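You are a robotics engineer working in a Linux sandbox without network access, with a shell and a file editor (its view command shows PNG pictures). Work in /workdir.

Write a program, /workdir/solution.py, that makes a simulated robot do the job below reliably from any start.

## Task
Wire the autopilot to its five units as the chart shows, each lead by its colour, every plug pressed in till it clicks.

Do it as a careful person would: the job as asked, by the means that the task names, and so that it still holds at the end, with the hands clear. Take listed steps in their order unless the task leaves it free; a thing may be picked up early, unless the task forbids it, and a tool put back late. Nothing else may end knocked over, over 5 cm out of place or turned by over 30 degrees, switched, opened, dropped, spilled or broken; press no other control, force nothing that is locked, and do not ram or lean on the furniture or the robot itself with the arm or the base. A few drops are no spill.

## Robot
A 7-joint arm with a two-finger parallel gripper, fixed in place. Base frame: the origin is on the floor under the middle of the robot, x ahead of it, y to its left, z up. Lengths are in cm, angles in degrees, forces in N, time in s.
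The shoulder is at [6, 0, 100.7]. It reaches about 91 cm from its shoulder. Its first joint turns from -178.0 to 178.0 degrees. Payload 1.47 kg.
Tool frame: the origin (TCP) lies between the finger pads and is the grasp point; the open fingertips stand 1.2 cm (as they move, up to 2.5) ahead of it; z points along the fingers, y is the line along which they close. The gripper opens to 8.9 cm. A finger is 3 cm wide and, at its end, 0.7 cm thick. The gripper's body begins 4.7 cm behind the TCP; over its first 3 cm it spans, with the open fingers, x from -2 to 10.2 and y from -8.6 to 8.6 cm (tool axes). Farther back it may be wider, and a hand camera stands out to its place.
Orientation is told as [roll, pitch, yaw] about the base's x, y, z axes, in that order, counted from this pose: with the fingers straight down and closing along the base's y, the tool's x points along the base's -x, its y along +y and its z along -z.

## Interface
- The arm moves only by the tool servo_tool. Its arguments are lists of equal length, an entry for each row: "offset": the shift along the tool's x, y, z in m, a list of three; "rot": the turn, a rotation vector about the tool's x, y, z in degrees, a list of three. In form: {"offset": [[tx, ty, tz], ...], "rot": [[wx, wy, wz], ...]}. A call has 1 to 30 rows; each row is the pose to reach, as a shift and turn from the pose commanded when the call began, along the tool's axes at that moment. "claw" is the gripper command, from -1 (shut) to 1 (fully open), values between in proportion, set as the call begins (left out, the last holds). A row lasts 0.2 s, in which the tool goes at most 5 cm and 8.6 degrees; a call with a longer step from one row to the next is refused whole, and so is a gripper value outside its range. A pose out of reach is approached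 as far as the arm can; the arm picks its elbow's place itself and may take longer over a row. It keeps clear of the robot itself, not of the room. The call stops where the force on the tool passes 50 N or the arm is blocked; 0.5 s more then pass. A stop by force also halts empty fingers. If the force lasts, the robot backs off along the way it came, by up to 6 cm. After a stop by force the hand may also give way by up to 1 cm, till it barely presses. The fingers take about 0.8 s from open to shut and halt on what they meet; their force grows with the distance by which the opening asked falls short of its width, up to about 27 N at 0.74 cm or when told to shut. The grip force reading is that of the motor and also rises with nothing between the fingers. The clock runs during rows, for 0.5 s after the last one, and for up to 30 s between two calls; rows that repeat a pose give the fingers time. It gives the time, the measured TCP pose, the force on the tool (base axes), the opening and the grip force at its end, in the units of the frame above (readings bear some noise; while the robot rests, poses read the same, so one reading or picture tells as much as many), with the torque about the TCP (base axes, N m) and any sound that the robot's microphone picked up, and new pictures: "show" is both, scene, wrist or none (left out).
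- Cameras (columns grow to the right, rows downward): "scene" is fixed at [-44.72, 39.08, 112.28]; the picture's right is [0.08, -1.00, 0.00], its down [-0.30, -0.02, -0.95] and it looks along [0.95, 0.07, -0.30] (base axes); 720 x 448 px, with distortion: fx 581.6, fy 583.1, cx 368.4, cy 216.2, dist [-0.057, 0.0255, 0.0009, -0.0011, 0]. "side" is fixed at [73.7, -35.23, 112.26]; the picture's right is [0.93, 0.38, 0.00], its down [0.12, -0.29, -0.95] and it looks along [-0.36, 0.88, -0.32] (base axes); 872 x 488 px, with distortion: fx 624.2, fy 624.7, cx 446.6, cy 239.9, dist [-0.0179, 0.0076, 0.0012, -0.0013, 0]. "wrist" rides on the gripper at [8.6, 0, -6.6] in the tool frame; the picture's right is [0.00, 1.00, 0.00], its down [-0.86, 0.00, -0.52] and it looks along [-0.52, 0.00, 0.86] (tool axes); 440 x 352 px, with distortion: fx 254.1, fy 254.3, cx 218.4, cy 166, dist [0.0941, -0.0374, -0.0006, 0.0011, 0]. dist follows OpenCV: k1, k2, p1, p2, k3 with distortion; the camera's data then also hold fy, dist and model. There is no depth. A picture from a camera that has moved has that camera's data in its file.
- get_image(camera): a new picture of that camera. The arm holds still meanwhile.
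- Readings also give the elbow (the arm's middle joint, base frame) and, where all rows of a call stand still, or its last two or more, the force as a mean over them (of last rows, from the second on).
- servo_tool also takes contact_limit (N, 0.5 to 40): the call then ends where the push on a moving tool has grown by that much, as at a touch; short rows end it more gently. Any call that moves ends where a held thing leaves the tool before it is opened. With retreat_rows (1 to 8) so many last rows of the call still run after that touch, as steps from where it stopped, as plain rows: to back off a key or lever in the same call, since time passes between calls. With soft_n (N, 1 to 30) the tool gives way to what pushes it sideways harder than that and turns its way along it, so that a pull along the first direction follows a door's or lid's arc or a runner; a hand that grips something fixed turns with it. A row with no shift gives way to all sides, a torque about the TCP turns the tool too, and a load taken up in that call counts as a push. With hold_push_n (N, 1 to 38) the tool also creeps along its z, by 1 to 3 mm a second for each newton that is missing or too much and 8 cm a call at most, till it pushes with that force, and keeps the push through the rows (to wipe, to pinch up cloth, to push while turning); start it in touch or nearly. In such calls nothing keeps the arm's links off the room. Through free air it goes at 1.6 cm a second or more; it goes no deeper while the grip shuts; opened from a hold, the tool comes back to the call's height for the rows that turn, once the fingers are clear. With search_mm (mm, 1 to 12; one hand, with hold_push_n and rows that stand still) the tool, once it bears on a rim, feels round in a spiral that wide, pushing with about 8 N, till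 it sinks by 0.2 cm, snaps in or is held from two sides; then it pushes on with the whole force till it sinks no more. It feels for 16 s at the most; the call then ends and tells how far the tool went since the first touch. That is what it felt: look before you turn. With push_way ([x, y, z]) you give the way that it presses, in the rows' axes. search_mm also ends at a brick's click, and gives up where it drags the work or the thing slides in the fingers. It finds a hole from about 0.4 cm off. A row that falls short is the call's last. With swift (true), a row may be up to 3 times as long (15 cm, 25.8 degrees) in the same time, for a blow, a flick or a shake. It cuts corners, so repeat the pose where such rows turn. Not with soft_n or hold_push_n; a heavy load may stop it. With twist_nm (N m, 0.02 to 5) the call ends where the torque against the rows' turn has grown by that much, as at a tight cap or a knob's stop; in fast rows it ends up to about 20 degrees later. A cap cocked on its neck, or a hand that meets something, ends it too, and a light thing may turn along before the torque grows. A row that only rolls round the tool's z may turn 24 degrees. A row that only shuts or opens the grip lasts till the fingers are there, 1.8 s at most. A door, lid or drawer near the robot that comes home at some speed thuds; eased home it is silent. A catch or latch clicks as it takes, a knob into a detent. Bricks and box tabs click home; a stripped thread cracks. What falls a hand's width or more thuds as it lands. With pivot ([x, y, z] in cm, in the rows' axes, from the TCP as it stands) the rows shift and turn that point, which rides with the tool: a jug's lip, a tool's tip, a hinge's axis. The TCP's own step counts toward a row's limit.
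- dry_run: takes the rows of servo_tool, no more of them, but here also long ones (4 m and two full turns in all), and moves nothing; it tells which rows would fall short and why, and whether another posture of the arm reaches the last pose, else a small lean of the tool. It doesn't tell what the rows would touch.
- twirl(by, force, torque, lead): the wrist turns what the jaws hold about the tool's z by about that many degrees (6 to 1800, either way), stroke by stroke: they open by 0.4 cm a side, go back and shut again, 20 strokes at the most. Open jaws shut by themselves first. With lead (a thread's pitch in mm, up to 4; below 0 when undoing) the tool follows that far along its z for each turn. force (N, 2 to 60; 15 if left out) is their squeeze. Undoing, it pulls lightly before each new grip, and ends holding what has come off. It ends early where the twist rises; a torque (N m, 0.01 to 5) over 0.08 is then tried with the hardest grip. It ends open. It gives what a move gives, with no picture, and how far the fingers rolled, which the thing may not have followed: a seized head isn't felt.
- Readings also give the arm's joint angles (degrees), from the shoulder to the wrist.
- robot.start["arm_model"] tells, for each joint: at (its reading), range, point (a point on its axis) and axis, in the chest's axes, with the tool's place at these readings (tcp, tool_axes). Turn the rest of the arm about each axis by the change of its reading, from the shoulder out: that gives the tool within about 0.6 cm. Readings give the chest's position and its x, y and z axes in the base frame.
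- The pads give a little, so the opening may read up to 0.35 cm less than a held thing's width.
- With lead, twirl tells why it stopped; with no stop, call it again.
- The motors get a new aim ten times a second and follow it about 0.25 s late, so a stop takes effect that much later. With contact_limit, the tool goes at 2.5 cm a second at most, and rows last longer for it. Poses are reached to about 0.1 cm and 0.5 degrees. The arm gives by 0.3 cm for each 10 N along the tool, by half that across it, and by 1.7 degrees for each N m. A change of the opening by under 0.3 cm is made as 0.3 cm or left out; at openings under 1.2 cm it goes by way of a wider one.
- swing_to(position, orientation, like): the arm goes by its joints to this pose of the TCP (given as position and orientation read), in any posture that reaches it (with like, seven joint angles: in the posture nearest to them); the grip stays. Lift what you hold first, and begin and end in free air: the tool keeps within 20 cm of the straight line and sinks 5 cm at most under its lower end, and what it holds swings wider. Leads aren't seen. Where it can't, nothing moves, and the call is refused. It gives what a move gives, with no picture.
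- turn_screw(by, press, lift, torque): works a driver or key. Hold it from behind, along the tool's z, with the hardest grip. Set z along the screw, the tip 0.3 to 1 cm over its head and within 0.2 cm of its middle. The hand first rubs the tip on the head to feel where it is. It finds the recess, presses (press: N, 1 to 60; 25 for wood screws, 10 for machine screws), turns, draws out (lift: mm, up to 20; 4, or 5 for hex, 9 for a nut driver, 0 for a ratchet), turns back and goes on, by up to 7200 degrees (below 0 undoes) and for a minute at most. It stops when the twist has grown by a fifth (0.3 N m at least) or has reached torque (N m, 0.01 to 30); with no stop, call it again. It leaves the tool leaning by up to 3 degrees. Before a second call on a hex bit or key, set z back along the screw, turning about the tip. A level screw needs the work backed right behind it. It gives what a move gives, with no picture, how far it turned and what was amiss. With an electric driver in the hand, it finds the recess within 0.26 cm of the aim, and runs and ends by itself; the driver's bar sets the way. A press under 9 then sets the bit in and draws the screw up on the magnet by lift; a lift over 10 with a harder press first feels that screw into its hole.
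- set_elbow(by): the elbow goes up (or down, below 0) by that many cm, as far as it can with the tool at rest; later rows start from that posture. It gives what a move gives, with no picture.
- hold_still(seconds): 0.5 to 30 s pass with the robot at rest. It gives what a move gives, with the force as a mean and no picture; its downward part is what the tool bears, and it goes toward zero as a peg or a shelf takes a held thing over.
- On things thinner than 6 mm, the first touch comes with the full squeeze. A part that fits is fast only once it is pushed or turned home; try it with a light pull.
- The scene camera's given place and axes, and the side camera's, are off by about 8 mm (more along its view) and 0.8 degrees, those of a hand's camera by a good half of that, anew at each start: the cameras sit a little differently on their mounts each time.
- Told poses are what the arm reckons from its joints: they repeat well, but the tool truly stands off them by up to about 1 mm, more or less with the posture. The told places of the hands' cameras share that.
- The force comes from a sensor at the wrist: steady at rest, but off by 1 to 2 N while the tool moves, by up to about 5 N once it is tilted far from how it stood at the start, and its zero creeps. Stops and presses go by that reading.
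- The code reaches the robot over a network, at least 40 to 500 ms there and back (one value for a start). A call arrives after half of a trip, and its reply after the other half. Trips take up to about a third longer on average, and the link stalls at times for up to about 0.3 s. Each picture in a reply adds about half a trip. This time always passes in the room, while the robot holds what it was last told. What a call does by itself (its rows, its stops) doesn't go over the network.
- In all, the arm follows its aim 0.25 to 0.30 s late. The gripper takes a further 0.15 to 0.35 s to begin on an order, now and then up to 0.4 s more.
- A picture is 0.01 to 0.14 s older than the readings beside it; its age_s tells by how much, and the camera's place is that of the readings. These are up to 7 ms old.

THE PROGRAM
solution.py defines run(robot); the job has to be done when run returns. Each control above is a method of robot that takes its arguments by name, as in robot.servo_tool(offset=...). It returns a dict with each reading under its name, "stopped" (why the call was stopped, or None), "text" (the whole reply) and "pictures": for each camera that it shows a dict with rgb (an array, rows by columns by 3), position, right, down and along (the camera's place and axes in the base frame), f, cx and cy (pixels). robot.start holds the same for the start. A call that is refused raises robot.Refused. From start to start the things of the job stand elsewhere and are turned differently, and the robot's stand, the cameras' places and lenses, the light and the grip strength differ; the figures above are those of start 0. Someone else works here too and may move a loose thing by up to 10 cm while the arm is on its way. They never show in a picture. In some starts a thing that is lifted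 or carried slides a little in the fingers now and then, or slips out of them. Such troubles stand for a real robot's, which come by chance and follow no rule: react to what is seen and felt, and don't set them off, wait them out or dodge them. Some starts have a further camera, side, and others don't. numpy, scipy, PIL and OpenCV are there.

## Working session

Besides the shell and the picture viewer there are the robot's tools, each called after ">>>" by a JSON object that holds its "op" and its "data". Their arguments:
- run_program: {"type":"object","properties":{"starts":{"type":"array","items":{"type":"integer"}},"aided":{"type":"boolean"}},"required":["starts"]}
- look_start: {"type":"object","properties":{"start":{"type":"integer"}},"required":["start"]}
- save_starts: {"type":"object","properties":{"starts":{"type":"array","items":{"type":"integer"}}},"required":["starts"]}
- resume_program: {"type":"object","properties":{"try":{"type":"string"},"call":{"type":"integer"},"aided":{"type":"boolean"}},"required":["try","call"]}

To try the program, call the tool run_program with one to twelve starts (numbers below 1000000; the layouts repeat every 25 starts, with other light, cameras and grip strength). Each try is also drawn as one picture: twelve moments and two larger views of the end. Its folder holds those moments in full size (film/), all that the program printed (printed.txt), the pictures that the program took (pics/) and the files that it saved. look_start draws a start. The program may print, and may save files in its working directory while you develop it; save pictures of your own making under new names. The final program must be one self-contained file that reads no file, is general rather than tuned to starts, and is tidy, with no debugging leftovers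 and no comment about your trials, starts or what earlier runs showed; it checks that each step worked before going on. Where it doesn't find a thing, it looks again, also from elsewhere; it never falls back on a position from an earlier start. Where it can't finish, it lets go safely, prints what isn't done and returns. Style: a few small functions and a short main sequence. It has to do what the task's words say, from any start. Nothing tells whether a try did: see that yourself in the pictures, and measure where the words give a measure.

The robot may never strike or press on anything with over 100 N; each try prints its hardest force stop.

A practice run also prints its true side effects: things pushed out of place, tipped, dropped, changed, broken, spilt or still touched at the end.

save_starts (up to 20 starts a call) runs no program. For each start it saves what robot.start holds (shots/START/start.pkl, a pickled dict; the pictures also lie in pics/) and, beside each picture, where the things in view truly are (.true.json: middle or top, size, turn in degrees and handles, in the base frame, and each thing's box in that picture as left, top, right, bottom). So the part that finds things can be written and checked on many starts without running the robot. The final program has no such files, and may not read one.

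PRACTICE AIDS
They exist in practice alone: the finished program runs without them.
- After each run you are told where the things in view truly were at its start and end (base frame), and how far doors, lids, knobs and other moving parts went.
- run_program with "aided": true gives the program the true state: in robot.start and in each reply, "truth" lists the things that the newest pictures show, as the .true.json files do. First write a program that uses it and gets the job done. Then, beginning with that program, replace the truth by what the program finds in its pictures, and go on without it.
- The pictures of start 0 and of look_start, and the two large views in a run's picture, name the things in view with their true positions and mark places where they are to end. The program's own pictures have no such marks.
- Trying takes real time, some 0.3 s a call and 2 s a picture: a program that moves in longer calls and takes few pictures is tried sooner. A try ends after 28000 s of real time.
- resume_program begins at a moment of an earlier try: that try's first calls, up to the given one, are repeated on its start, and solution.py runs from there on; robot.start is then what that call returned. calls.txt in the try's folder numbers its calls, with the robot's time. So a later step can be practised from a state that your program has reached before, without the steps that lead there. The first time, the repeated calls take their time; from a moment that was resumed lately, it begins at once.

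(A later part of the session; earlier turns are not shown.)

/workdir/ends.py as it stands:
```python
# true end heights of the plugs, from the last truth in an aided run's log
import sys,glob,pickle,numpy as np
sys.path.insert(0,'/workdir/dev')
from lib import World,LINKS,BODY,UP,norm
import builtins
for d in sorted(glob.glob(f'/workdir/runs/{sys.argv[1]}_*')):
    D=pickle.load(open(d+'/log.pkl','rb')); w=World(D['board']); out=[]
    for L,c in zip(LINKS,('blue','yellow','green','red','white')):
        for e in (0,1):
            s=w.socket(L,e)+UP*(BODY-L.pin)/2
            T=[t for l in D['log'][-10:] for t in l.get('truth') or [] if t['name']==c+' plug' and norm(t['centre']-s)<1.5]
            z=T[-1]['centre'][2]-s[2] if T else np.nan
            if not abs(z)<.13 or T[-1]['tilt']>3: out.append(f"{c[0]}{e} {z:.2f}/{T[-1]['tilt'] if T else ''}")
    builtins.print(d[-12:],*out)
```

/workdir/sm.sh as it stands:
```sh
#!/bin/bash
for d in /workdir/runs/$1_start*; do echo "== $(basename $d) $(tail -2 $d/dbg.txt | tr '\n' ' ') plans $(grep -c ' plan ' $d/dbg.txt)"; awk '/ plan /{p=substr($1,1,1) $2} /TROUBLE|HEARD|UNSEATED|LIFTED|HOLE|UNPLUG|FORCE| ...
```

>>> {"op": "run_program", "data": {"starts": [377,380,381,382,383,387,390,392,393,396,397,399], "aided": true}}

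```text
start 377: the program ran to its end; ended at 1808 s after 838 calls; force stops 0; side effects: none; picture: runs/058_start377/film.png
truly, at the start (base frame, cm): red lead middle [5.8, 50.9, 73.3]; red plug middle [10.1, 43.0, 73.6], turned -138.0 degrees; red plug middle [13.4, 45.9, 73.6], turned -138.0 degrees; blue lead middle [14.5, 56.6, 73.3]; blue plug middle [19.1, 48.8, 73.6], turned -135.0 degrees; blue plug middle [22.2, 52.0, 73.6], turned -135.0 degrees; yellow lead middle [20.0, 68.4, 73.3]; yellow plug middle [24.1, 60.2, 73.6], turned -139.0 degrees; yellow plug middle [27.5, 63.1, 73.6], turned -139.0 degrees; green lead middle [67.1, 14.0, 73.3]; green plug middle [60.1, 20.1, 73.6], turned 35.0 degrees; green plug middle [63.7, 22.6, 73.6], turned 35.0 degrees; white lead middle [65.0, 5.6, 73.3]; white plug middle [56.3, 8.5, 73.6], turned 58.0 degrees; white plug middle [58.6, 12.3, 73.6], turned 58.0 degrees
truly, at the end (base frame, cm): red lead middle [28.4, 38.1, 81.8]; red plug middle [30.3, 32.0, 77.0], turned 170.0 degrees; red plug middle [22.0, 39.0, 76.8], turned 74.0 degrees; blue lead middle [32.3, 40.0, 83.6]; blue plug middle [33.6, 35.3, 77.1], turned 135.0 degrees; blue plug middle [27.7, 44.6, 76.7], turned 135.0 degrees; yellow lead middle [37.7, 38.2, 83.4]; yellow plug middle [36.6, 32.3, 76.9], turned 136.0 degrees; yellow plug middle [41.0, 36.7, 76.9], turned 135.0 degrees; green lead middle [45.7, 29.2, 81.5]; green plug middle [39.5, 29.4, 76.8], turned -113.0 degrees; green plug middle [48.9, 23.4, 76.8], turned 169.0 degrees; white lead middle [40.8, 24.6, 79.3]; white plug middle [36.3, 26.1, 76.8], turned -157.0 degrees; white plug middle [43.2, 17.7, 76.4], turned 168.0 degrees; wiring chart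 middle [52.6, 50.9, 87.5], turned -50.0 degrees

start 380: the program ran to its end; ended at 1746 s after 996 calls; force stops 0; side effects: none; picture: runs/058_start380/film.png
truly, at the start (base frame, cm): red lead middle [7.5, 42.0, 73.3]; red plug middle [11.9, 34.2, 73.6], turned -137.0 degrees; red plug middle [15.1, 37.2, 73.6], turned -137.0 degrees; blue lead middle [9.3, 53.1, 73.3]; blue plug middle [13.1, 45.0, 73.6], turned -140.0 degrees; blue plug middle [16.5, 47.8, 73.6], turned -140.0 degrees; yellow lead middle [18.5, 51.7, 73.3]; yellow plug middle [18.8, 42.4, 73.6], turned -150.0 degrees; yellow plug middle [22.6, 44.5, 73.6], turned -150.0 degrees; green lead middle [68.6, 12.9, 73.3]; green plug middle [59.5, 14.1, 73.6], turned 69.0 degrees; green plug middle [61.1, 18.2, 73.6], turned 69.0 degrees; white lead middle [60.7, 0.4, 73.3]; white plug middle [52.5, 4.7, 73.6], turned 49.0 degrees; white plug middle [55.5, 8.0, 73.6], turned 49.0 degrees; wiring chart middle [54.9, 40.4, 87.5], turned -46.0 degrees
truly, at the end (base frame, cm): red lead middle [28.2, 27.1, 79.5]; red plug middle [30.3, 25.0, 77.0], turned 169.0 degrees; red plug middle [22.0, 31.9, 76.8], turned 29.0 degrees; blue lead middle [31.0, 32.6, 78.1]; blue plug middle [33.6, 28.2, 77.1], turned 136.0 degrees; blue plug middle [27.6, 37.6, 76.7], turned 134.0 degrees; yellow lead middle [40.7, 25.4, 79.1]; yellow plug middle [40.9, 29.6, 76.9], turned 135.0 degrees; yellow plug middle [36.6, 25.2, 76.9], turned -44.0 degrees; green lead middle [44.7, 21.2, 79.6]; green plug middle [48.8, 16.3, 76.8], turned -163.0 degrees; green plug middle [39.5, 22.3, 76.8], turned 25.0 degrees; white lead middle [43.0, 16.4, 81.2]; white plug middle [36.3, 19.0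, 76.8], turned -158.0 degrees; white plug middle [43.2, 10.7, 76.4], turned -179.0 degrees; wiring chart middle [54.9, 40.4, 87.5], turned -46.0 degrees

start 381: the program ran to its end; ended at 2295 s after 1200 calls; force stops 0; side effects: none; picture: runs/058_start381/film.png
truly, at the start (base frame, cm): red lead middle [12.0, 57.9, 73.3]; red plug middle [17.0, 50.4, 73.6], turned -133.0 degrees; red plug middle [19.9, 53.6, 73.6], turned -133.0 degrees; blue lead middle [20.6, 64.3, 73.3]; blue plug middle [25.2, 56.5, 73.6], turned -135.0 degrees; blue plug middle [28.3, 59.6, 73.6], turned -135.0 degrees; yellow lead middle [29.5, 74.4, 73.3]; yellow plug middle [31.4, 65.4, 73.6], turned -154.0 degrees; yellow plug middle [35.3, 67.3, 73.6], turned -154.0 degrees; green lead middle [74.1, 18.7, 73.3]; green plug middle [66.8, 24.2, 73.6], turned 39.0 degrees; green plug middle [70.2, 27.0, 73.6], turned 39.0 degrees; white lead middle [63.6, 10.0, 73.3]; white plug middle [55.1, 13.3, 73.6], turned 55.0 degrees; white plug middle [57.5, 16.9, 73.6], turned 55.0 degrees
truly, at the end (base frame, cm): red lead middle [35.5, 44.8, 82.3]; red plug middle [37.4, 39.1, 77.0], turned 171.0 degrees; red plug middle [29.1, 46.0, 76.8], turned 120.0 degrees; blue lead middle [38.9, 45.7, 80.8]; blue plug middle [40.6, 42.3, 77.1], turned 134.0 degrees; blue plug middle [34.7, 51.7, 76.7], turned -45.0 degrees; yellow lead middle [49.9, 39.8, 80.9]; yellow plug middle [48.0, 43.7, 76.9], turned 135.0 degrees; yellow plug middle [43.6, 39.4, 76.9], turned 135.0 degrees; green lead middle [51.2, 35.9, 81.3]; green plug middle [55.9, 30.5, 76.8], turned 166.0 degrees; green plug middle [46.6, 36.4, 76.8], turned -52.0 degrees; white lead middle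 [48.9, 31.6, 81.0]; white plug middle [43.3, 33.2, 76.8], turned 172.0 degrees; white plug middle [50.3, 24.8, 76.4], turned 163.0 degrees; wiring chart middle [55.6, 63.4, 87.5], turned -49.0 degrees

start 382: the program ran to its end; ended at 1647 s after 757 calls; force stops 0; side effects: none; picture: runs/058_start382/film.png
truly, at the start (base frame, cm): red lead middle [16.3, 44.9, 73.3]; red plug middle [22.5, 38.4, 73.6], turned -123.0 degrees; red plug middle [24.9, 42.1, 73.6], turned -123.0 degrees; blue lead middle [20.3, 56.1, 73.3]; blue plug middle [26.8, 49.9, 73.6], turned -119.0 degrees; blue plug middle [28.9, 53.7, 73.6], turned -119.0 degrees; yellow lead middle [33.6, 64.1, 73.3]; yellow plug middle [35.3, 55.0, 73.6], turned -155.0 degrees; yellow plug middle [39.3, 56.9, 73.6], turned -155.0 degrees; green lead middle [73.2, 3.1, 73.3]; green plug middle [66.4, 9.2, 73.6], turned 35.0 degrees; green plug middle [70.0, 11.7, 73.6], turned 35.0 degrees; white lead middle [64.7, -1.0, 73.3]; white plug middle [57.0, 4.0, 73.6], turned 43.0 degrees; white plug middle [60.2, 7.0, 73.6], turned 43.0 degrees
truly, at the end (base frame, cm): red lead middle [38.0, 35.6, 81.0]; red plug middle [40.9, 28.5, 77.1], turned 158.0 degrees; red plug middle [32.6, 35.4, 76.8], turned 44.0 degrees; blue lead middle [44.0, 37.4, 79.0]; blue plug middle [44.2, 31.8, 77.1], turned 135.0 degrees; blue plug middle [38.2, 41.0, 76.7], turned 135.0 degrees; yellow lead middle [52.6, 31.5, 83.9]; yellow plug middle [51.6, 33.1, 76.9], turned 135.0 degrees; yellow plug middle [47.1, 28.7, 76.9], turned 135.0 degrees; green lead middle [56.3, 25.6, 81.7]; green plug middle [50.1, 25.8, 76.8], turned -128.0 degrees; green plug middle [59.5, 19.9, 76.8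], turned -164.0 degrees; white lead middle [52.7, 20.7, 81.3]; white plug middle [46.9, 22.5, 76.8], turned -168.0 degrees; white plug middle [53.8, 14.2, 76.4], turned 149.0 degrees; wiring chart middle [64.2, 41.4, 87.5], turned -57.0 degrees

start 383: the program ran to its end; ended at 1620 s after 725 calls; force stops 0; side effects: none; picture: runs/058_start383/film.png
truly, at the start (base frame, cm): red lead middle [12.7, 57.2, 73.3]; red plug middle [14.9, 48.5, 73.6], turned -153.0 degrees; red plug middle [18.8, 50.5, 73.6], turned -153.0 degrees; blue lead middle [16.3, 61.7, 73.3]; blue plug middle [21.0, 54.0, 73.6], turned -134.0 degrees; blue plug middle [24.0, 57.2, 73.6], turned -134.0 degrees; yellow lead middle [25.5, 71.1, 73.3]; yellow plug middle [29.1, 62.7, 73.6], turned -143.0 degrees; yellow plug middle [32.6, 65.4, 73.6], turned -143.0 degrees; green lead middle [65.4, 12.5, 73.3]; green plug middle [59.4, 19.6, 73.6], turned 26.0 degrees; green plug middle [63.4, 21.5, 73.6], turned 26.0 degrees; white lead middle [64.6, 7.8, 73.4]; white plug middle [55.6, 10.7, 73.6], turned 60.0 degrees; white plug middle [58.3, 14.4, 73.6], turned 58.0 degrees
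truly, at the end (base frame, cm): red lead middle [32.5, 39.9, 80.1]; red plug middle [33.9, 35.6, 77.0], turned 176.0 degrees; red plug middle [25.5, 42.5, 76.8], turned 61.0 degrees; blue lead middle [37.3, 44.4, 83.0]; blue plug middle [37.1, 38.8, 77.0], turned 135.0 degrees; blue plug middle [31.2, 48.1, 76.7], turned 135.0 degrees; yellow lead middle [40.9, 42.2, 81.5]; yellow plug middle [40.1, 35.8, 76.9], turned 135.0 degrees; yellow plug middle [44.5, 40.2, 76.9], turned 135.0 degrees; green lead middle [49.3, 32.6, 82.0]; green plug middle [43.1, 32.9, 76.8], turned -144.0 degrees; green plug middle [52.4, 26.9, 76.8], turned 170.0 degrees; white lead middle [44.7, 28.2, 79.8]; white plug middle [39.8, 29.6, 76.8], turned -157.0 degrees; white plug middle [46.7, 21.3, 76.4], turned 169.0 degrees; wiring chart middle [55.5, 49.7, 87.5], turned -48.0 degrees

start 387: the program ran to its end; ended at 1260 s after 754 calls; force stops 0; side effects: none; picture: runs/058_start387/film.png
truly, at the start (base frame, cm): red lead middle [5.7, 49.2, 73.3]; red plug middle [11.6, 42.4, 73.6], turned -126.0 degrees; red plug middle [14.1, 45.9, 73.6], turned -126.0 degrees; blue lead middle [13.6, 57.2, 73.3]; blue plug middle [18.1, 49.5, 73.6], turned -135.0 degrees; blue plug middle [21.2, 52.6, 73.6], turned -135.0 degrees; yellow lead middle [18.8, 62.4, 73.3]; yellow plug middle [24.0, 54.8, 73.6], turned -131.0 degrees; yellow plug middle [26.9, 58.1, 73.6], turned -131.0 degrees; green lead middle [61.0, 8.2, 73.3]; green plug middle [56.2, 16.0, 73.6], turned 18.0 degrees; green plug middle [60.3, 17.4, 73.6], turned 18.0 degrees; white lead middle [58.1, 1.4, 73.3]; white plug middle [50.4, 6.4, 73.6], turned 44.0 degrees; white plug middle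 [53.6, 9.5, 73.6], turned 44.0 degrees
truly, at the end (base frame, cm): red lead middle [28.6, 37.2, 81.3]; red plug middle [30.3, 32.0, 77.0], turned 168.0 degrees; red plug middle [22.0, 39.0, 76.8], turned 72.0 degrees; blue lead middle [33.1, 41.0, 83.7]; blue plug middle [33.6, 35.3, 77.1], turned 135.0 degrees; blue plug middle [27.7, 44.6, 76.7], turned 136.0 degrees; yellow lead middle [42.8, 34.9, 81.8]; yellow plug middle [40.9, 36.7, 76.9], turned 135.0 degrees; yellow plug middle [36.5, 32.3, 76.9], turned 135.0 degrees; green lead middle [45.6, 29.2, 81.8]; green plug middle [39.5, 29.3, 76.8], turned -112.0 degrees; green plug middle [48.9, 23.4, 76.8], turned 170.0 degrees; white lead middle [41.1, 24.6, 79.7]; white plug middle [36.3, 26.1, 76.8], turned -158.0 degrees; white plug middle [43.2, 17.8, 76.4], turned 169.0 degrees; wiring chart middle [47.6, 52.7, 87.5], turned -42.0 degrees

start 390: the program ran to its end; ended at 1387 s after 760 calls; force stops 0; side effects: none; picture: runs/058_start390/film.png
truly, at the start (base frame, cm): red lead middle [25.1, 52.1, 73.3]; red plug middle [26.2, 43.2, 73.6], turned -159.0 degrees; red plug middle [30.3, 44.7, 73.6], turned -159.0 degrees; blue lead middle [28.1, 58.4, 73.3]; blue plug middle [31.8, 50.2, 73.6], turned -141.0 degrees; blue plug middle [35.2, 53.0, 73.6], turned -141.0 degrees; yellow lead middle [40.8, 67.0, 73.3]; yellow plug middle [45.4, 59.1, 73.6], turned -135.0 degrees; yellow plug middle [48.6, 62.2, 73.6], turned -135.0 degrees; green lead middle [80.8, 9.0, 73.3]; green plug middle [73.6, 14.8, 73.6], turned 38.0 degrees; green plug middle [77.1, 17.5, 73.6], turned 38.0 degrees; white lead middle [66.9, -0.4, 73.3]; white plug middle [61.3, 6.9,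 73.6], turned 24.0 degrees; white plug middle [65.4, 8.7, 73.6], turned 24.0 degrees
truly, at the end (base frame, cm): red lead middle [42.7, 37.9, 82.4]; red plug middle [44.5, 32.0, 77.0], turned 157.0 degrees; red plug middle [36.1, 39.0, 76.8], turned 177.0 degrees; blue lead middle [48.1, 41.0, 81.1]; blue plug middle [47.7, 35.3, 77.1], turned 135.0 degrees; blue plug middle [41.8, 44.6, 76.6], turned 135.0 degrees; yellow lead middle [54.7, 38.0, 79.8]; yellow plug middle [55.1, 36.7, 76.9], turned 135.0 degrees; yellow plug middle [50.7, 32.3, 76.9], turned 135.0 degrees; green lead middle [60.0, 29.1, 82.1]; green plug middle [63.0, 23.4, 76.8], turned 165.0 degrees; green plug middle [53.6, 29.3, 76.8], turned 51.0 degrees; white lead middle [56.2, 24.3, 81.4]; white plug middle [50.4, 26.1, 76.8], turned -168.0 degrees; white plug middle [57.3, 17.8, 76.4], turned 151.0 degrees; wiring chart middle [69.6, 39.3, 87.5], turned -46.0 degrees

start 392: the program ran to its end; ended at 1813 s after 885 calls; force stops 0; side effects: none; picture: runs/058_start392/film.png
truly, at the start (base frame, cm): red lead middle [16.8, 48.1, 73.3]; red plug middle [22.1, 40.9, 73.6], turned -130.0 degrees; red plug middle [25.0, 44.2, 73.6], turned -130.0 degrees; blue lead middle [25.0, 52.7, 73.3]; blue plug middle [29.4, 44.9, 73.6], turned -136.0 degrees; blue plug middle [32.6, 47.9, 73.6], turned -136.0 degrees; yellow lead middle [27.8, 58.9, 73.3]; yellow plug middle [34.3, 52.4, 73.6], turned -123.0 degrees; yellow plug middle [36.4, 56.0, 73.6], turned -118.0 degrees; green lead middle [78.9, 12.2, 73.3]; green plug middle [69.7, 12.1, 73.6], turned 77.0 degrees; green plug middle [70.7, 16.4, 73.6], turned 77.0 degrees; white lead middle [66.0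, 1.9, 73.3]; white plug middle [57.9, 6.4, 73.6], turned 47.0 degrees; white plug middle [60.9, 9.6, 73.6], turned 47.0 degrees; wiring chart middle [66.8, 39.0, 87.5], turned -42.0 degrees
truly, at the end (base frame, cm): red lead middle [37.7, 33.8, 78.7]; red plug middle [40.9, 28.5, 77.0], turned -126.0 degrees; red plug middle [32.6, 35.4, 76.8], turned 75.0 degrees; blue lead middle [41.0, 35.8, 78.1]; blue plug middle [44.2, 31.7, 77.1], turned 135.0 degrees; blue plug middle [38.2, 41.1, 76.7], turned 134.0 degrees; yellow lead middle [53.2, 31.9, 82.8]; yellow plug middle [51.5, 33.2, 76.9], turned 135.0 degrees; yellow plug middle [47.2, 28.8, 76.9], turned 135.0 degrees; green lead middle [55.1, 24.2, 85.0]; green plug middle [50.1, 25.8, 76.8], turned 8.0 degrees; green plug middle [59.5, 19.9, 76.8], turned -159.0 degrees; white lead middle [52.6, 20.8, 81.2]; white plug middle [46.9, 22.5, 76.8], turned -173.0 degrees; white plug middle [53.8, 14.2, 76.4], turned 150.0 degrees; wiring chart middle [66.8, 39.0, 87.5], turned -42.0 degrees

start 393: the program ran to its end; ended at 1320 s after 740 calls; force stops 1, the hardest at 50 N; side effects: none; picture: runs/058_start393/film.png
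truly, at the start (base frame, cm): red lead middle [14.8, 50.5, 73.3]; red plug middle [21.3, 44.3, 73.6], turned -120.0 degrees; red plug middle [23.5, 48.1, 73.6], turned -120.0 degrees; blue lead middle [24.3, 52.1, 73.3]; blue plug middle [29.6, 44.8, 73.6], turned -130.0 degrees; blue plug middle [32.4, 48.2, 73.6], turned -130.0 degrees; yellow lead middle [35.0, 64.6, 73.3]; yellow plug middle [35.4, 55.4, 73.6], turned -164.0 degrees; yellow plug middle [39.6, 56.6, 73.6], turned -164.0 degrees; green lead middle [73.8, 8.8, 73.3]; green plug middle [66.8, 14.7, 73.6], turned 36.0 degrees; green plug middle [70.4, 17.3, 73.6], turned 36.0 degrees; white lead middle [68.5, -3.9, 73.3]; white plug middle [62.8, 3.3, 73.6], turned 25.0 degrees; white plug middle [66.8, 5.1, 73.6], turned 25.0 degrees
truly, at the end (base frame, cm): red lead middle [38.2, 31.2, 78.8]; red plug middle [41.0, 28.4, 77.1], turned -8.0 degrees; red plug middle [32.5, 35.4, 77.0], turned 95.0 degrees; blue lead middle [44.5, 37.8, 80.7]; blue plug middle [44.2, 31.7, 77.1], turned 135.0 degrees; blue plug middle [38.3, 41.1, 76.7], turned 134.0 degrees; yellow lead middle [53.2, 31.4, 82.7]; yellow plug middle [51.5, 33.2, 76.8], turned 135.0 degrees; yellow plug middle [47.1, 28.8, 76.9], turned 135.0 degrees; green lead middle [56.3, 25.6, 81.8]; green plug middle [50.1, 25.8, 76.8], turned -129.0 degrees; green plug middle [59.5, 19.9, 76.8], turned 169.0 degrees; white lead middle [52.6, 20.7, 81.4]; white plug middle [46.9, 22.5, 76.8], turned -168.0 degrees; white plug middle [53.8, 14.2, 76.4], turned 151.0 degrees; wiring chart middle [64.9, 45.0, 87.5], turned -52.0 degrees

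start 396: the program ran to its end; ended at 1334 s after 746 calls; force stops 0; side effects: none; picture: runs/058_start396/film.png
truly, at the start (base frame, cm): red lead middle [15.1, 41.5, 73.3]; red plug middle [20.8, 34.5, 73.6], turned -127.0 degrees; red plug middle [23.4, 38.0, 73.6], turned -127.0 degrees; blue lead middle [20.6, 50.1, 73.3]; blue plug middle [25.2, 42.4, 73.6], turned -135.0 degrees; blue plug middle [28.3, 45.5, 73.6], turned -135.0 degrees; yellow lead middle [37.7, 56.3, 73.3]; yellow plug middle [42.6, 48.5, 73.6], turned -133.0 degrees; yellow plug middle [45.7, 51.7, 73.6], turned -133.0 degrees; green lead middle [73.0, 0.8, 73.3]; green plug middle [64.8, 5.0, 73.6], turned 49.0 degrees; green plug middle [67.7, 8.4, 73.6], turned 49.0 degrees; white lead middle [67.7, -2.8, 73.3]; white plug middle [59.0, 0.0, 73.6], turned 58.0 degrees; white plug middle [61.3, 3.8, 73.6], turned 58.0 degrees; wiring chart middle [67.5, 29.5, 87.5], turned -46.0 degrees
truly, at the end (base frame, cm): red lead middle [34.7, 31.8, 81.4]; red plug middle [37.4, 24.9, 77.0], turned 157.0 degrees; red plug middle [29.1, 31.9, 76.8], turned 76.0 degrees; blue lead middle [38.5, 33.1, 78.0]; blue plug middle [40.7, 28.2, 77.1], turned 135.0 degrees; blue plug middle [34.7, 37.5, 76.7], turned 134.0 degrees; yellow lead middle [48.9, 28.4, 83.8]; yellow plug middle [48.0, 29.6, 76.9], turned 135.0 degrees; yellow plug middle [43.6, 25.2, 76.9], turned 136.0 degrees; green lead middle [52.6, 21.7, 82.4]; green plug middle [46.6, 22.3, 76.8], turned -129.0 degrees; green plug middle [55.9, 16.3, 76.8], turned 164.0 degrees; white lead middle [50.4, 16.3, 81.2]; white plug middle [43.3, 19.0, 76.8], turned -172.0 degrees; white plug middle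 [50.3, 10.7, 76.4], turned 150.0 degrees; wiring chart middle [67.5, 29.5, 87.5], turned -46.0 degrees

start 397: the program ran to its end; ended at 1618 s after 774 calls; force stops 0; side effects: none; picture: runs/058_start397/film.png
truly, at the start (base frame, cm): red lead middle [24.8, 45.2, 73.3]; red plug middle [29.7, 37.6, 73.6], turned -133.0 degrees; red plug middle [32.7, 40.8, 73.6], turned -133.0 degrees; blue lead middle [29.9, 52.8, 73.3]; blue plug middle [35.9, 46.1, 73.6], turned -124.0 degrees; blue plug middle [38.3, 49.7, 73.6], turned -124.0 degrees; yellow lead middle [37.1, 64.1, 73.3]; yellow plug middle [40.9, 55.8, 73.6], turned -141.0 degrees; yellow plug middle [44.3, 58.5, 73.6], turned -141.0 degrees; green lead middle [82.4, 5.9, 73.3]; green plug middle [74.1, 9.9, 73.6], turned 50.0 degrees; green plug middle [76.9, 13.3, 73.6], turned 50.0 degrees; white lead middle [76.4, -0.6, 73.3]; white plug middle [68.7, 4.5, 73.6], turned 43.0 degrees; white plug middle [72.0, 7.5, 73.6], turned 43.0 degrees; wiring chart middle [62.2, 54.3, 87.5], turned -45.0 degrees
truly, at the end (base frame, cm): red lead middle [46.8, 31.6, 80.6]; red plug middle [48.0, 28.5, 77.0], turned 147.0 degrees; red plug middle [39.7, 35.4, 76.8], turned 71.0 degrees; blue lead middle [51.4, 37.7, 81.5]; blue plug middle [51.2, 31.7, 77.1], turned 134.0 degrees; blue plug middle [45.3, 41.1, 76.6], turned 135.0 degrees; yellow lead middle [55.1, 35.1, 80.7]; yellow plug middle [54.3, 28.8, 76.9], turned 136.0 degrees; yellow plug middle [58.6, 33.2, 76.9], turned 135.0 degrees; green lead middle [63.4, 25.5, 81.9]; green plug middle [57.2, 25.8, 76.8], turned -112.0 degrees; green plug middle [66.5, 19.9, 76.8], turned -178.0 degrees; white lead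 middle [59.9, 21.0, 80.0]; white plug middle [60.9, 14.2, 76.4], turned 135.0 degrees; white plug middle [53.9, 22.5, 76.8], turned 97.0 degrees; wiring chart middle [62.2, 54.3, 87.5], turned -45.0 degrees

start 399: the program ran to its end; ended at 2428 s after 1162 calls; force stops 0; side effects: none; picture: runs/058_start399/film.png
truly, at the start (base frame, cm): red lead middle [10.6, 44.5, 73.3]; red plug middle [13.4, 35.9, 73.6], turned -148.0 degrees; red plug middle [17.1, 38.2, 73.6], turned -148.0 degrees; blue lead middle [13.7, 50.0, 73.3]; blue plug middle [18.1, 42.2, 73.6], turned -136.0 degrees; blue plug middle [21.3, 45.2, 73.6], turned -136.0 degrees; yellow lead middle [21.2, 60.4, 73.3]; yellow plug middle [23.9, 51.6, 73.6], turned -149.0 degrees; yellow plug middle [27.6, 53.8, 73.6], turned -149.0 degrees; green lead middle [64.5, -0.2, 73.4]; green plug middle [58.2, 6.9, 73.6], turned 30.0 degrees; green plug middle [62.1, 8.3, 73.6], turned 32.0 degrees; white lead middle [61.1, -3.2, 73.3]; white plug middle [52.7, -1.5, 73.6], turned 64.0 degrees; white plug middle [53.6, 3.1, 73.6], turned 57.0 degrees; wiring chart middle [53.5, 39.1, 87.5], turned -35.0 degrees
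truly, at the end (base frame, cm): red lead middle [24.2, 25.3, 80.2]; red plug middle [30.3, 25.0, 77.0], turned -128.0 degrees; red plug middle [22.0, 31.9, 76.8], turned 62.0 degrees; blue lead middle [29.9, 33.2, 78.9]; blue plug middle [33.6, 28.2, 77.1], turned -45.0 degrees; blue plug middle [27.7, 37.5, 76.7], turned -45.0 degrees; yellow lead middle [42.4, 28.1, 83.4]; yellow plug middle [40.9, 29.6, 76.9], turned 135.0 degrees; yellow plug middle [36.6, 25.2, 76.9], turned 135.0 degrees; green lead middle [45.4, 22.0, 82.1]; green plug middle [39.5, 22.3, 76.8], turned -158.0 degrees; green plug middle [48.8, 16.3, 76.8], turned 163.0 degrees; white lead middle [43.3, 16.3, 81.2]; white plug middle [36.3, 19.0, 76.8], turned -172.0 degrees; white plug middle [43.2, 10.7, 76.4], turned 148.0 degrees; wiring chart middle [53.5, 39.1, 87.5], turned -35.0 degrees
```

```bash
cd /workdir; ./sm.sh 058; python3 ends.py 058; grep -H 'lifts\|LIFTED\|EARLY\|REPRESSED\|LEFT' runs/058_*/dbg.txt | cut -c15-; grep -c AGAIN runs/058_*/dbg.txt | tr '\n' ' '; echo; sed -n '/^red 0 plan/,/^white 0 plan/p' runs/058_start393/dbg.txt | cut -c1-160
```

```text
== 058_start377 All five leads are wired. t 1807.6  plans 14
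w0:HOLE x1;y0:BYFEEL x2;y0:refused x1;y1:plug did not click x1;y1:plug is not where x2;
== 058_start380 All five leads are wired. t 1746.2  plans 17
y1:UNPLUG x1;y1:grip missed the plug x1;y1:is in the way x2;y1:jammed x2;y1:plug did not click x2;
== 058_start381 All five leads are wired. t 2294.4  plans 21
b0:HEARD pop x1;b0:HEARD thud x1;b0:HOLE x2;b0:arm was stopped: the x1;b0:plug did not click x1;b1:HEARD pop x1;b1:UNPLUG x1;b1:UNSEATED b1 x1;b1:jammed x1;b1:plug is out of x2;b1:rise x1;g0:HOLE x1;r0:arm was stopped: the x1;w0:HOLE x1;y0:HOLE x1;y0:UNPLUG x1;y0:grip missed the plug x1;y0:plug did not click x1;y1:plug did not click x1;
== 058_start382 All five leads are wired. t 1646.0  plans 12
w0:arm was stopped: the x1;
== 058_start383 All five leads are wired. t 1619.2  plans 11
b1:BYFEEL x1;b1:refused x1;
== 058_start387 All five leads are wired. t 1259.8  plans 10

== 058_start390 All five leads are wired. t 1387.4  plans 13
g0:HEARD thud x1;g0:arm was stopped: the x1;g1:HOLE x1;y1:HOLE x1;
== 058_start392 All five leads are wired. t 1812.9  plans 13
g0:plug did not click x1;r1:plug did not click x1;
== 058_start393 All five leads are wired. t 1320.3  plans 11
b0:HOLE x2;b1:jammed x2;r0:FORCE x1;
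== 058_start396 All five leads are wired. t 1333.5  plans 11

== 058_start397 All five leads are wired. t 1617.4  plans 13
b0:HOLE x1;
== 058_start399 All five leads are wired. t 2427.1  plans 20
b0:HEARD pop x1;b0:arm was stopped: the x1;b1:BYFEEL x1;b1:UNPLUG x1;b1:refused x1;w1:BYFEEL x4;w1:refused x2;y1:BYFEEL x1;y1:plug did not click x1;y1:refused x1;
058_start377
058_start380
058_start381
058_start382 b0 0.04/4
058_start383
058_start387
058_start390
058_start392
058_start393 r0 0.16/3
058_start396
058_start397
058_start399
377/dbg.txt:   lifts 10 b0 5/0.06 b1 7/0.06 g0 5/-0.02 g1 8/0.02 r0 5/0.08 r1 7/0.02 w0 5/0.04 w1 8/-0.00 y0 6/0.06 y1 10/0.10 []
380/dbg.txt:  LEFT
380/dbg.txt:   lifts 10 b0 5/0.08 b1 8/0.10 g0 5/0.02 g1 7/0.04 r0 5/0.06 r1 7/0.02 w0 5/0.02 w1 7/0.02 y0 6/0.06 y1 10/-0.20 []
381/dbg.txt:  LEFT
381/dbg.txt:   lifts 10 b0 5/0.08 b1 7/0.08 g0 5/-0.00 g1 7/0.04 r0 5/0.06 r1 7/0.04 w0 5/-0.00 w1 8/-0.00 y0? 4/0.08 y1? 8/0.04 []
382/dbg.txt:   lifts 10 b0 5/0.04 b1 8/0.06 g0 5/-0.00 g1 7/0.02 r0 5/0.04 r1 7/0.04 w0 5/-0.00 w1 7/-0.00 y0 6/0.06 y1 10/-0.02 []
383/dbg.txt:   lifts 10 b0 5/0.12 b1 8/0.04 g0 5/0.02 g1 8/0.02 r0 5/0.02 r1 8/-0.00 w0 5/-0.00 w1 8/-0.02 y0 5/0.02 y1 10/-0.02 []
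387/dbg.txt:   lifts 10 b0 5/0.16 b1 7/0.12 g0 5/-0.00 g1 8/0.06 r0 5/0.06 r1 7/0.06 w0 5/0.02 w1? 8/-0.02 y0 5/0.14 y1 10/-0.02 []
390/dbg.txt:   lifts 10 b0 5/0.10 b1 7/0.08 g0 5/0.02 g1 8/0.04 r0 5/0.08 r1 7/0.02 w0 5/0.02 w1 8/-0.02 y0 5/0.06 y1 9/-0.04 []
392/dbg.txt:   lifts 10 b0 5/0.08 b1 8/0.10 g0 5/0.02 g1 7/0.02 r0 5/0.04 r1 7/0.04 w0 5/-0.00 w1 8/-0.04 y0 5/0.04 y1 10/-0.02 []
393/dbg.txt:   lifts 10 b0 5/0.06 b1 8/0.06 g0 5/-0.00 g1 7/0.02 r0 5/0.24 r1 7/0.06 w0 5/-0.00 w1 8/-0.00 y0? 4/0.04 y1 10/0.04 []
396/dbg.txt:   lifts 10 b0 5/0.04 b1 6/0.04 g0 5/-0.02 g1 7/0.02 r0 5/0.02 r1 8/0.02 w0 5/0.02 w1 7/-0.00 y0 5/0.04 y1 10/-0.00 []
397/dbg.txt:   lifts 9 b0 5/0.10 b1 7/0.10 g0 4/0.02 g1 7/0.04 r0 5/0.06 r1 7/0.04 w0 4/0.02 w1 7/0.02 y0 5/0.06 y1 9/0.14 []
399/dbg.txt:   lifts 10 b0 5/0.08 b1 8/0.06 g0 5/-0.00 g1 8/0.02 r0 5/0.06 r1 7/0.04 w0 5/-0.02 w1 8/-0.02 y0? 6/0.04 y1? 10/-0.06 []
runs/058_start377/dbg.txt:0 runs/058_start380/dbg.txt:2 runs/058_start381/dbg.txt:0 runs/058_start382/dbg.txt:0 runs/058_start383/dbg.txt:0 runs/058_start387/dbg.txt:1 runs/058_start390/dbg.txt:0 runs/058_start392/dbg.txt:0 runs/058_start393/dbg.txt:0 runs/058_start396/dbg.txt:3 runs/058_start397/dbg.txt:0 runs/058_start399/dbg.txt:2 
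red 0 plan c10 g2 a60B b1 w1.2 at[-30  -1] y15 dip-0 roll0 rest[-31   6] y-53 move none t 862.5 n 74
   ready 0.96 0.96 [ 0.   -0.02 -0.06] true[-0.04 -0.03  0.05] tilt 90 vs 90
   grip 1.2 [-0.   -0.01 -0.04] true[-0.04 -0.01  0.05] tilt 90 vs 90
   then c10 g2 a60B b1 w1.2 at[-30  -1] y15 dip-0 roll0 rest[-31   6] y64
   hover 1.2 true[0.03 0.06 0.04] tilt 1 vs 0
   felt [-0.01 -0.22]
   FORCE ol passed its  935.8 [-16.  -5.   6.]
   press 22 True [ 0.01 -0.03 -0.8 ] 0.01
red 1 plan c9 g1 a14A b-1 w1.2 at[-29   5] y176 dip-0 roll-0 move none t 966.5 n 81
   ready 0.95 0.98 [ 0.    0.   -0.15] true[-0.04  0.02  0.26] tilt 90 vs 90
   grip 1.12 [-0.04 -0.02  0.  ] true[-0.04 -0.01  0.26] tilt 90 vs 90
   then c9 g1 a14A b-1 w1.2 at[-29   5] y176 dip-0 roll-0
   wind 130.0 [ 34. -35.] 15.0
   hover 1.12 true[-0.11 -0.02  0.24] tilt 1 vs 0
   felt [ 0.13 -0.23]
   press 22 True [ 0.04 -0.1  -0.78] 0.14
white 0 plan c5 g0 a14A b-1 w1.2 at[30  0] y160 dip-0 roll-0 rest[31 -1] y-164 move none t 1063.2 n 88
```

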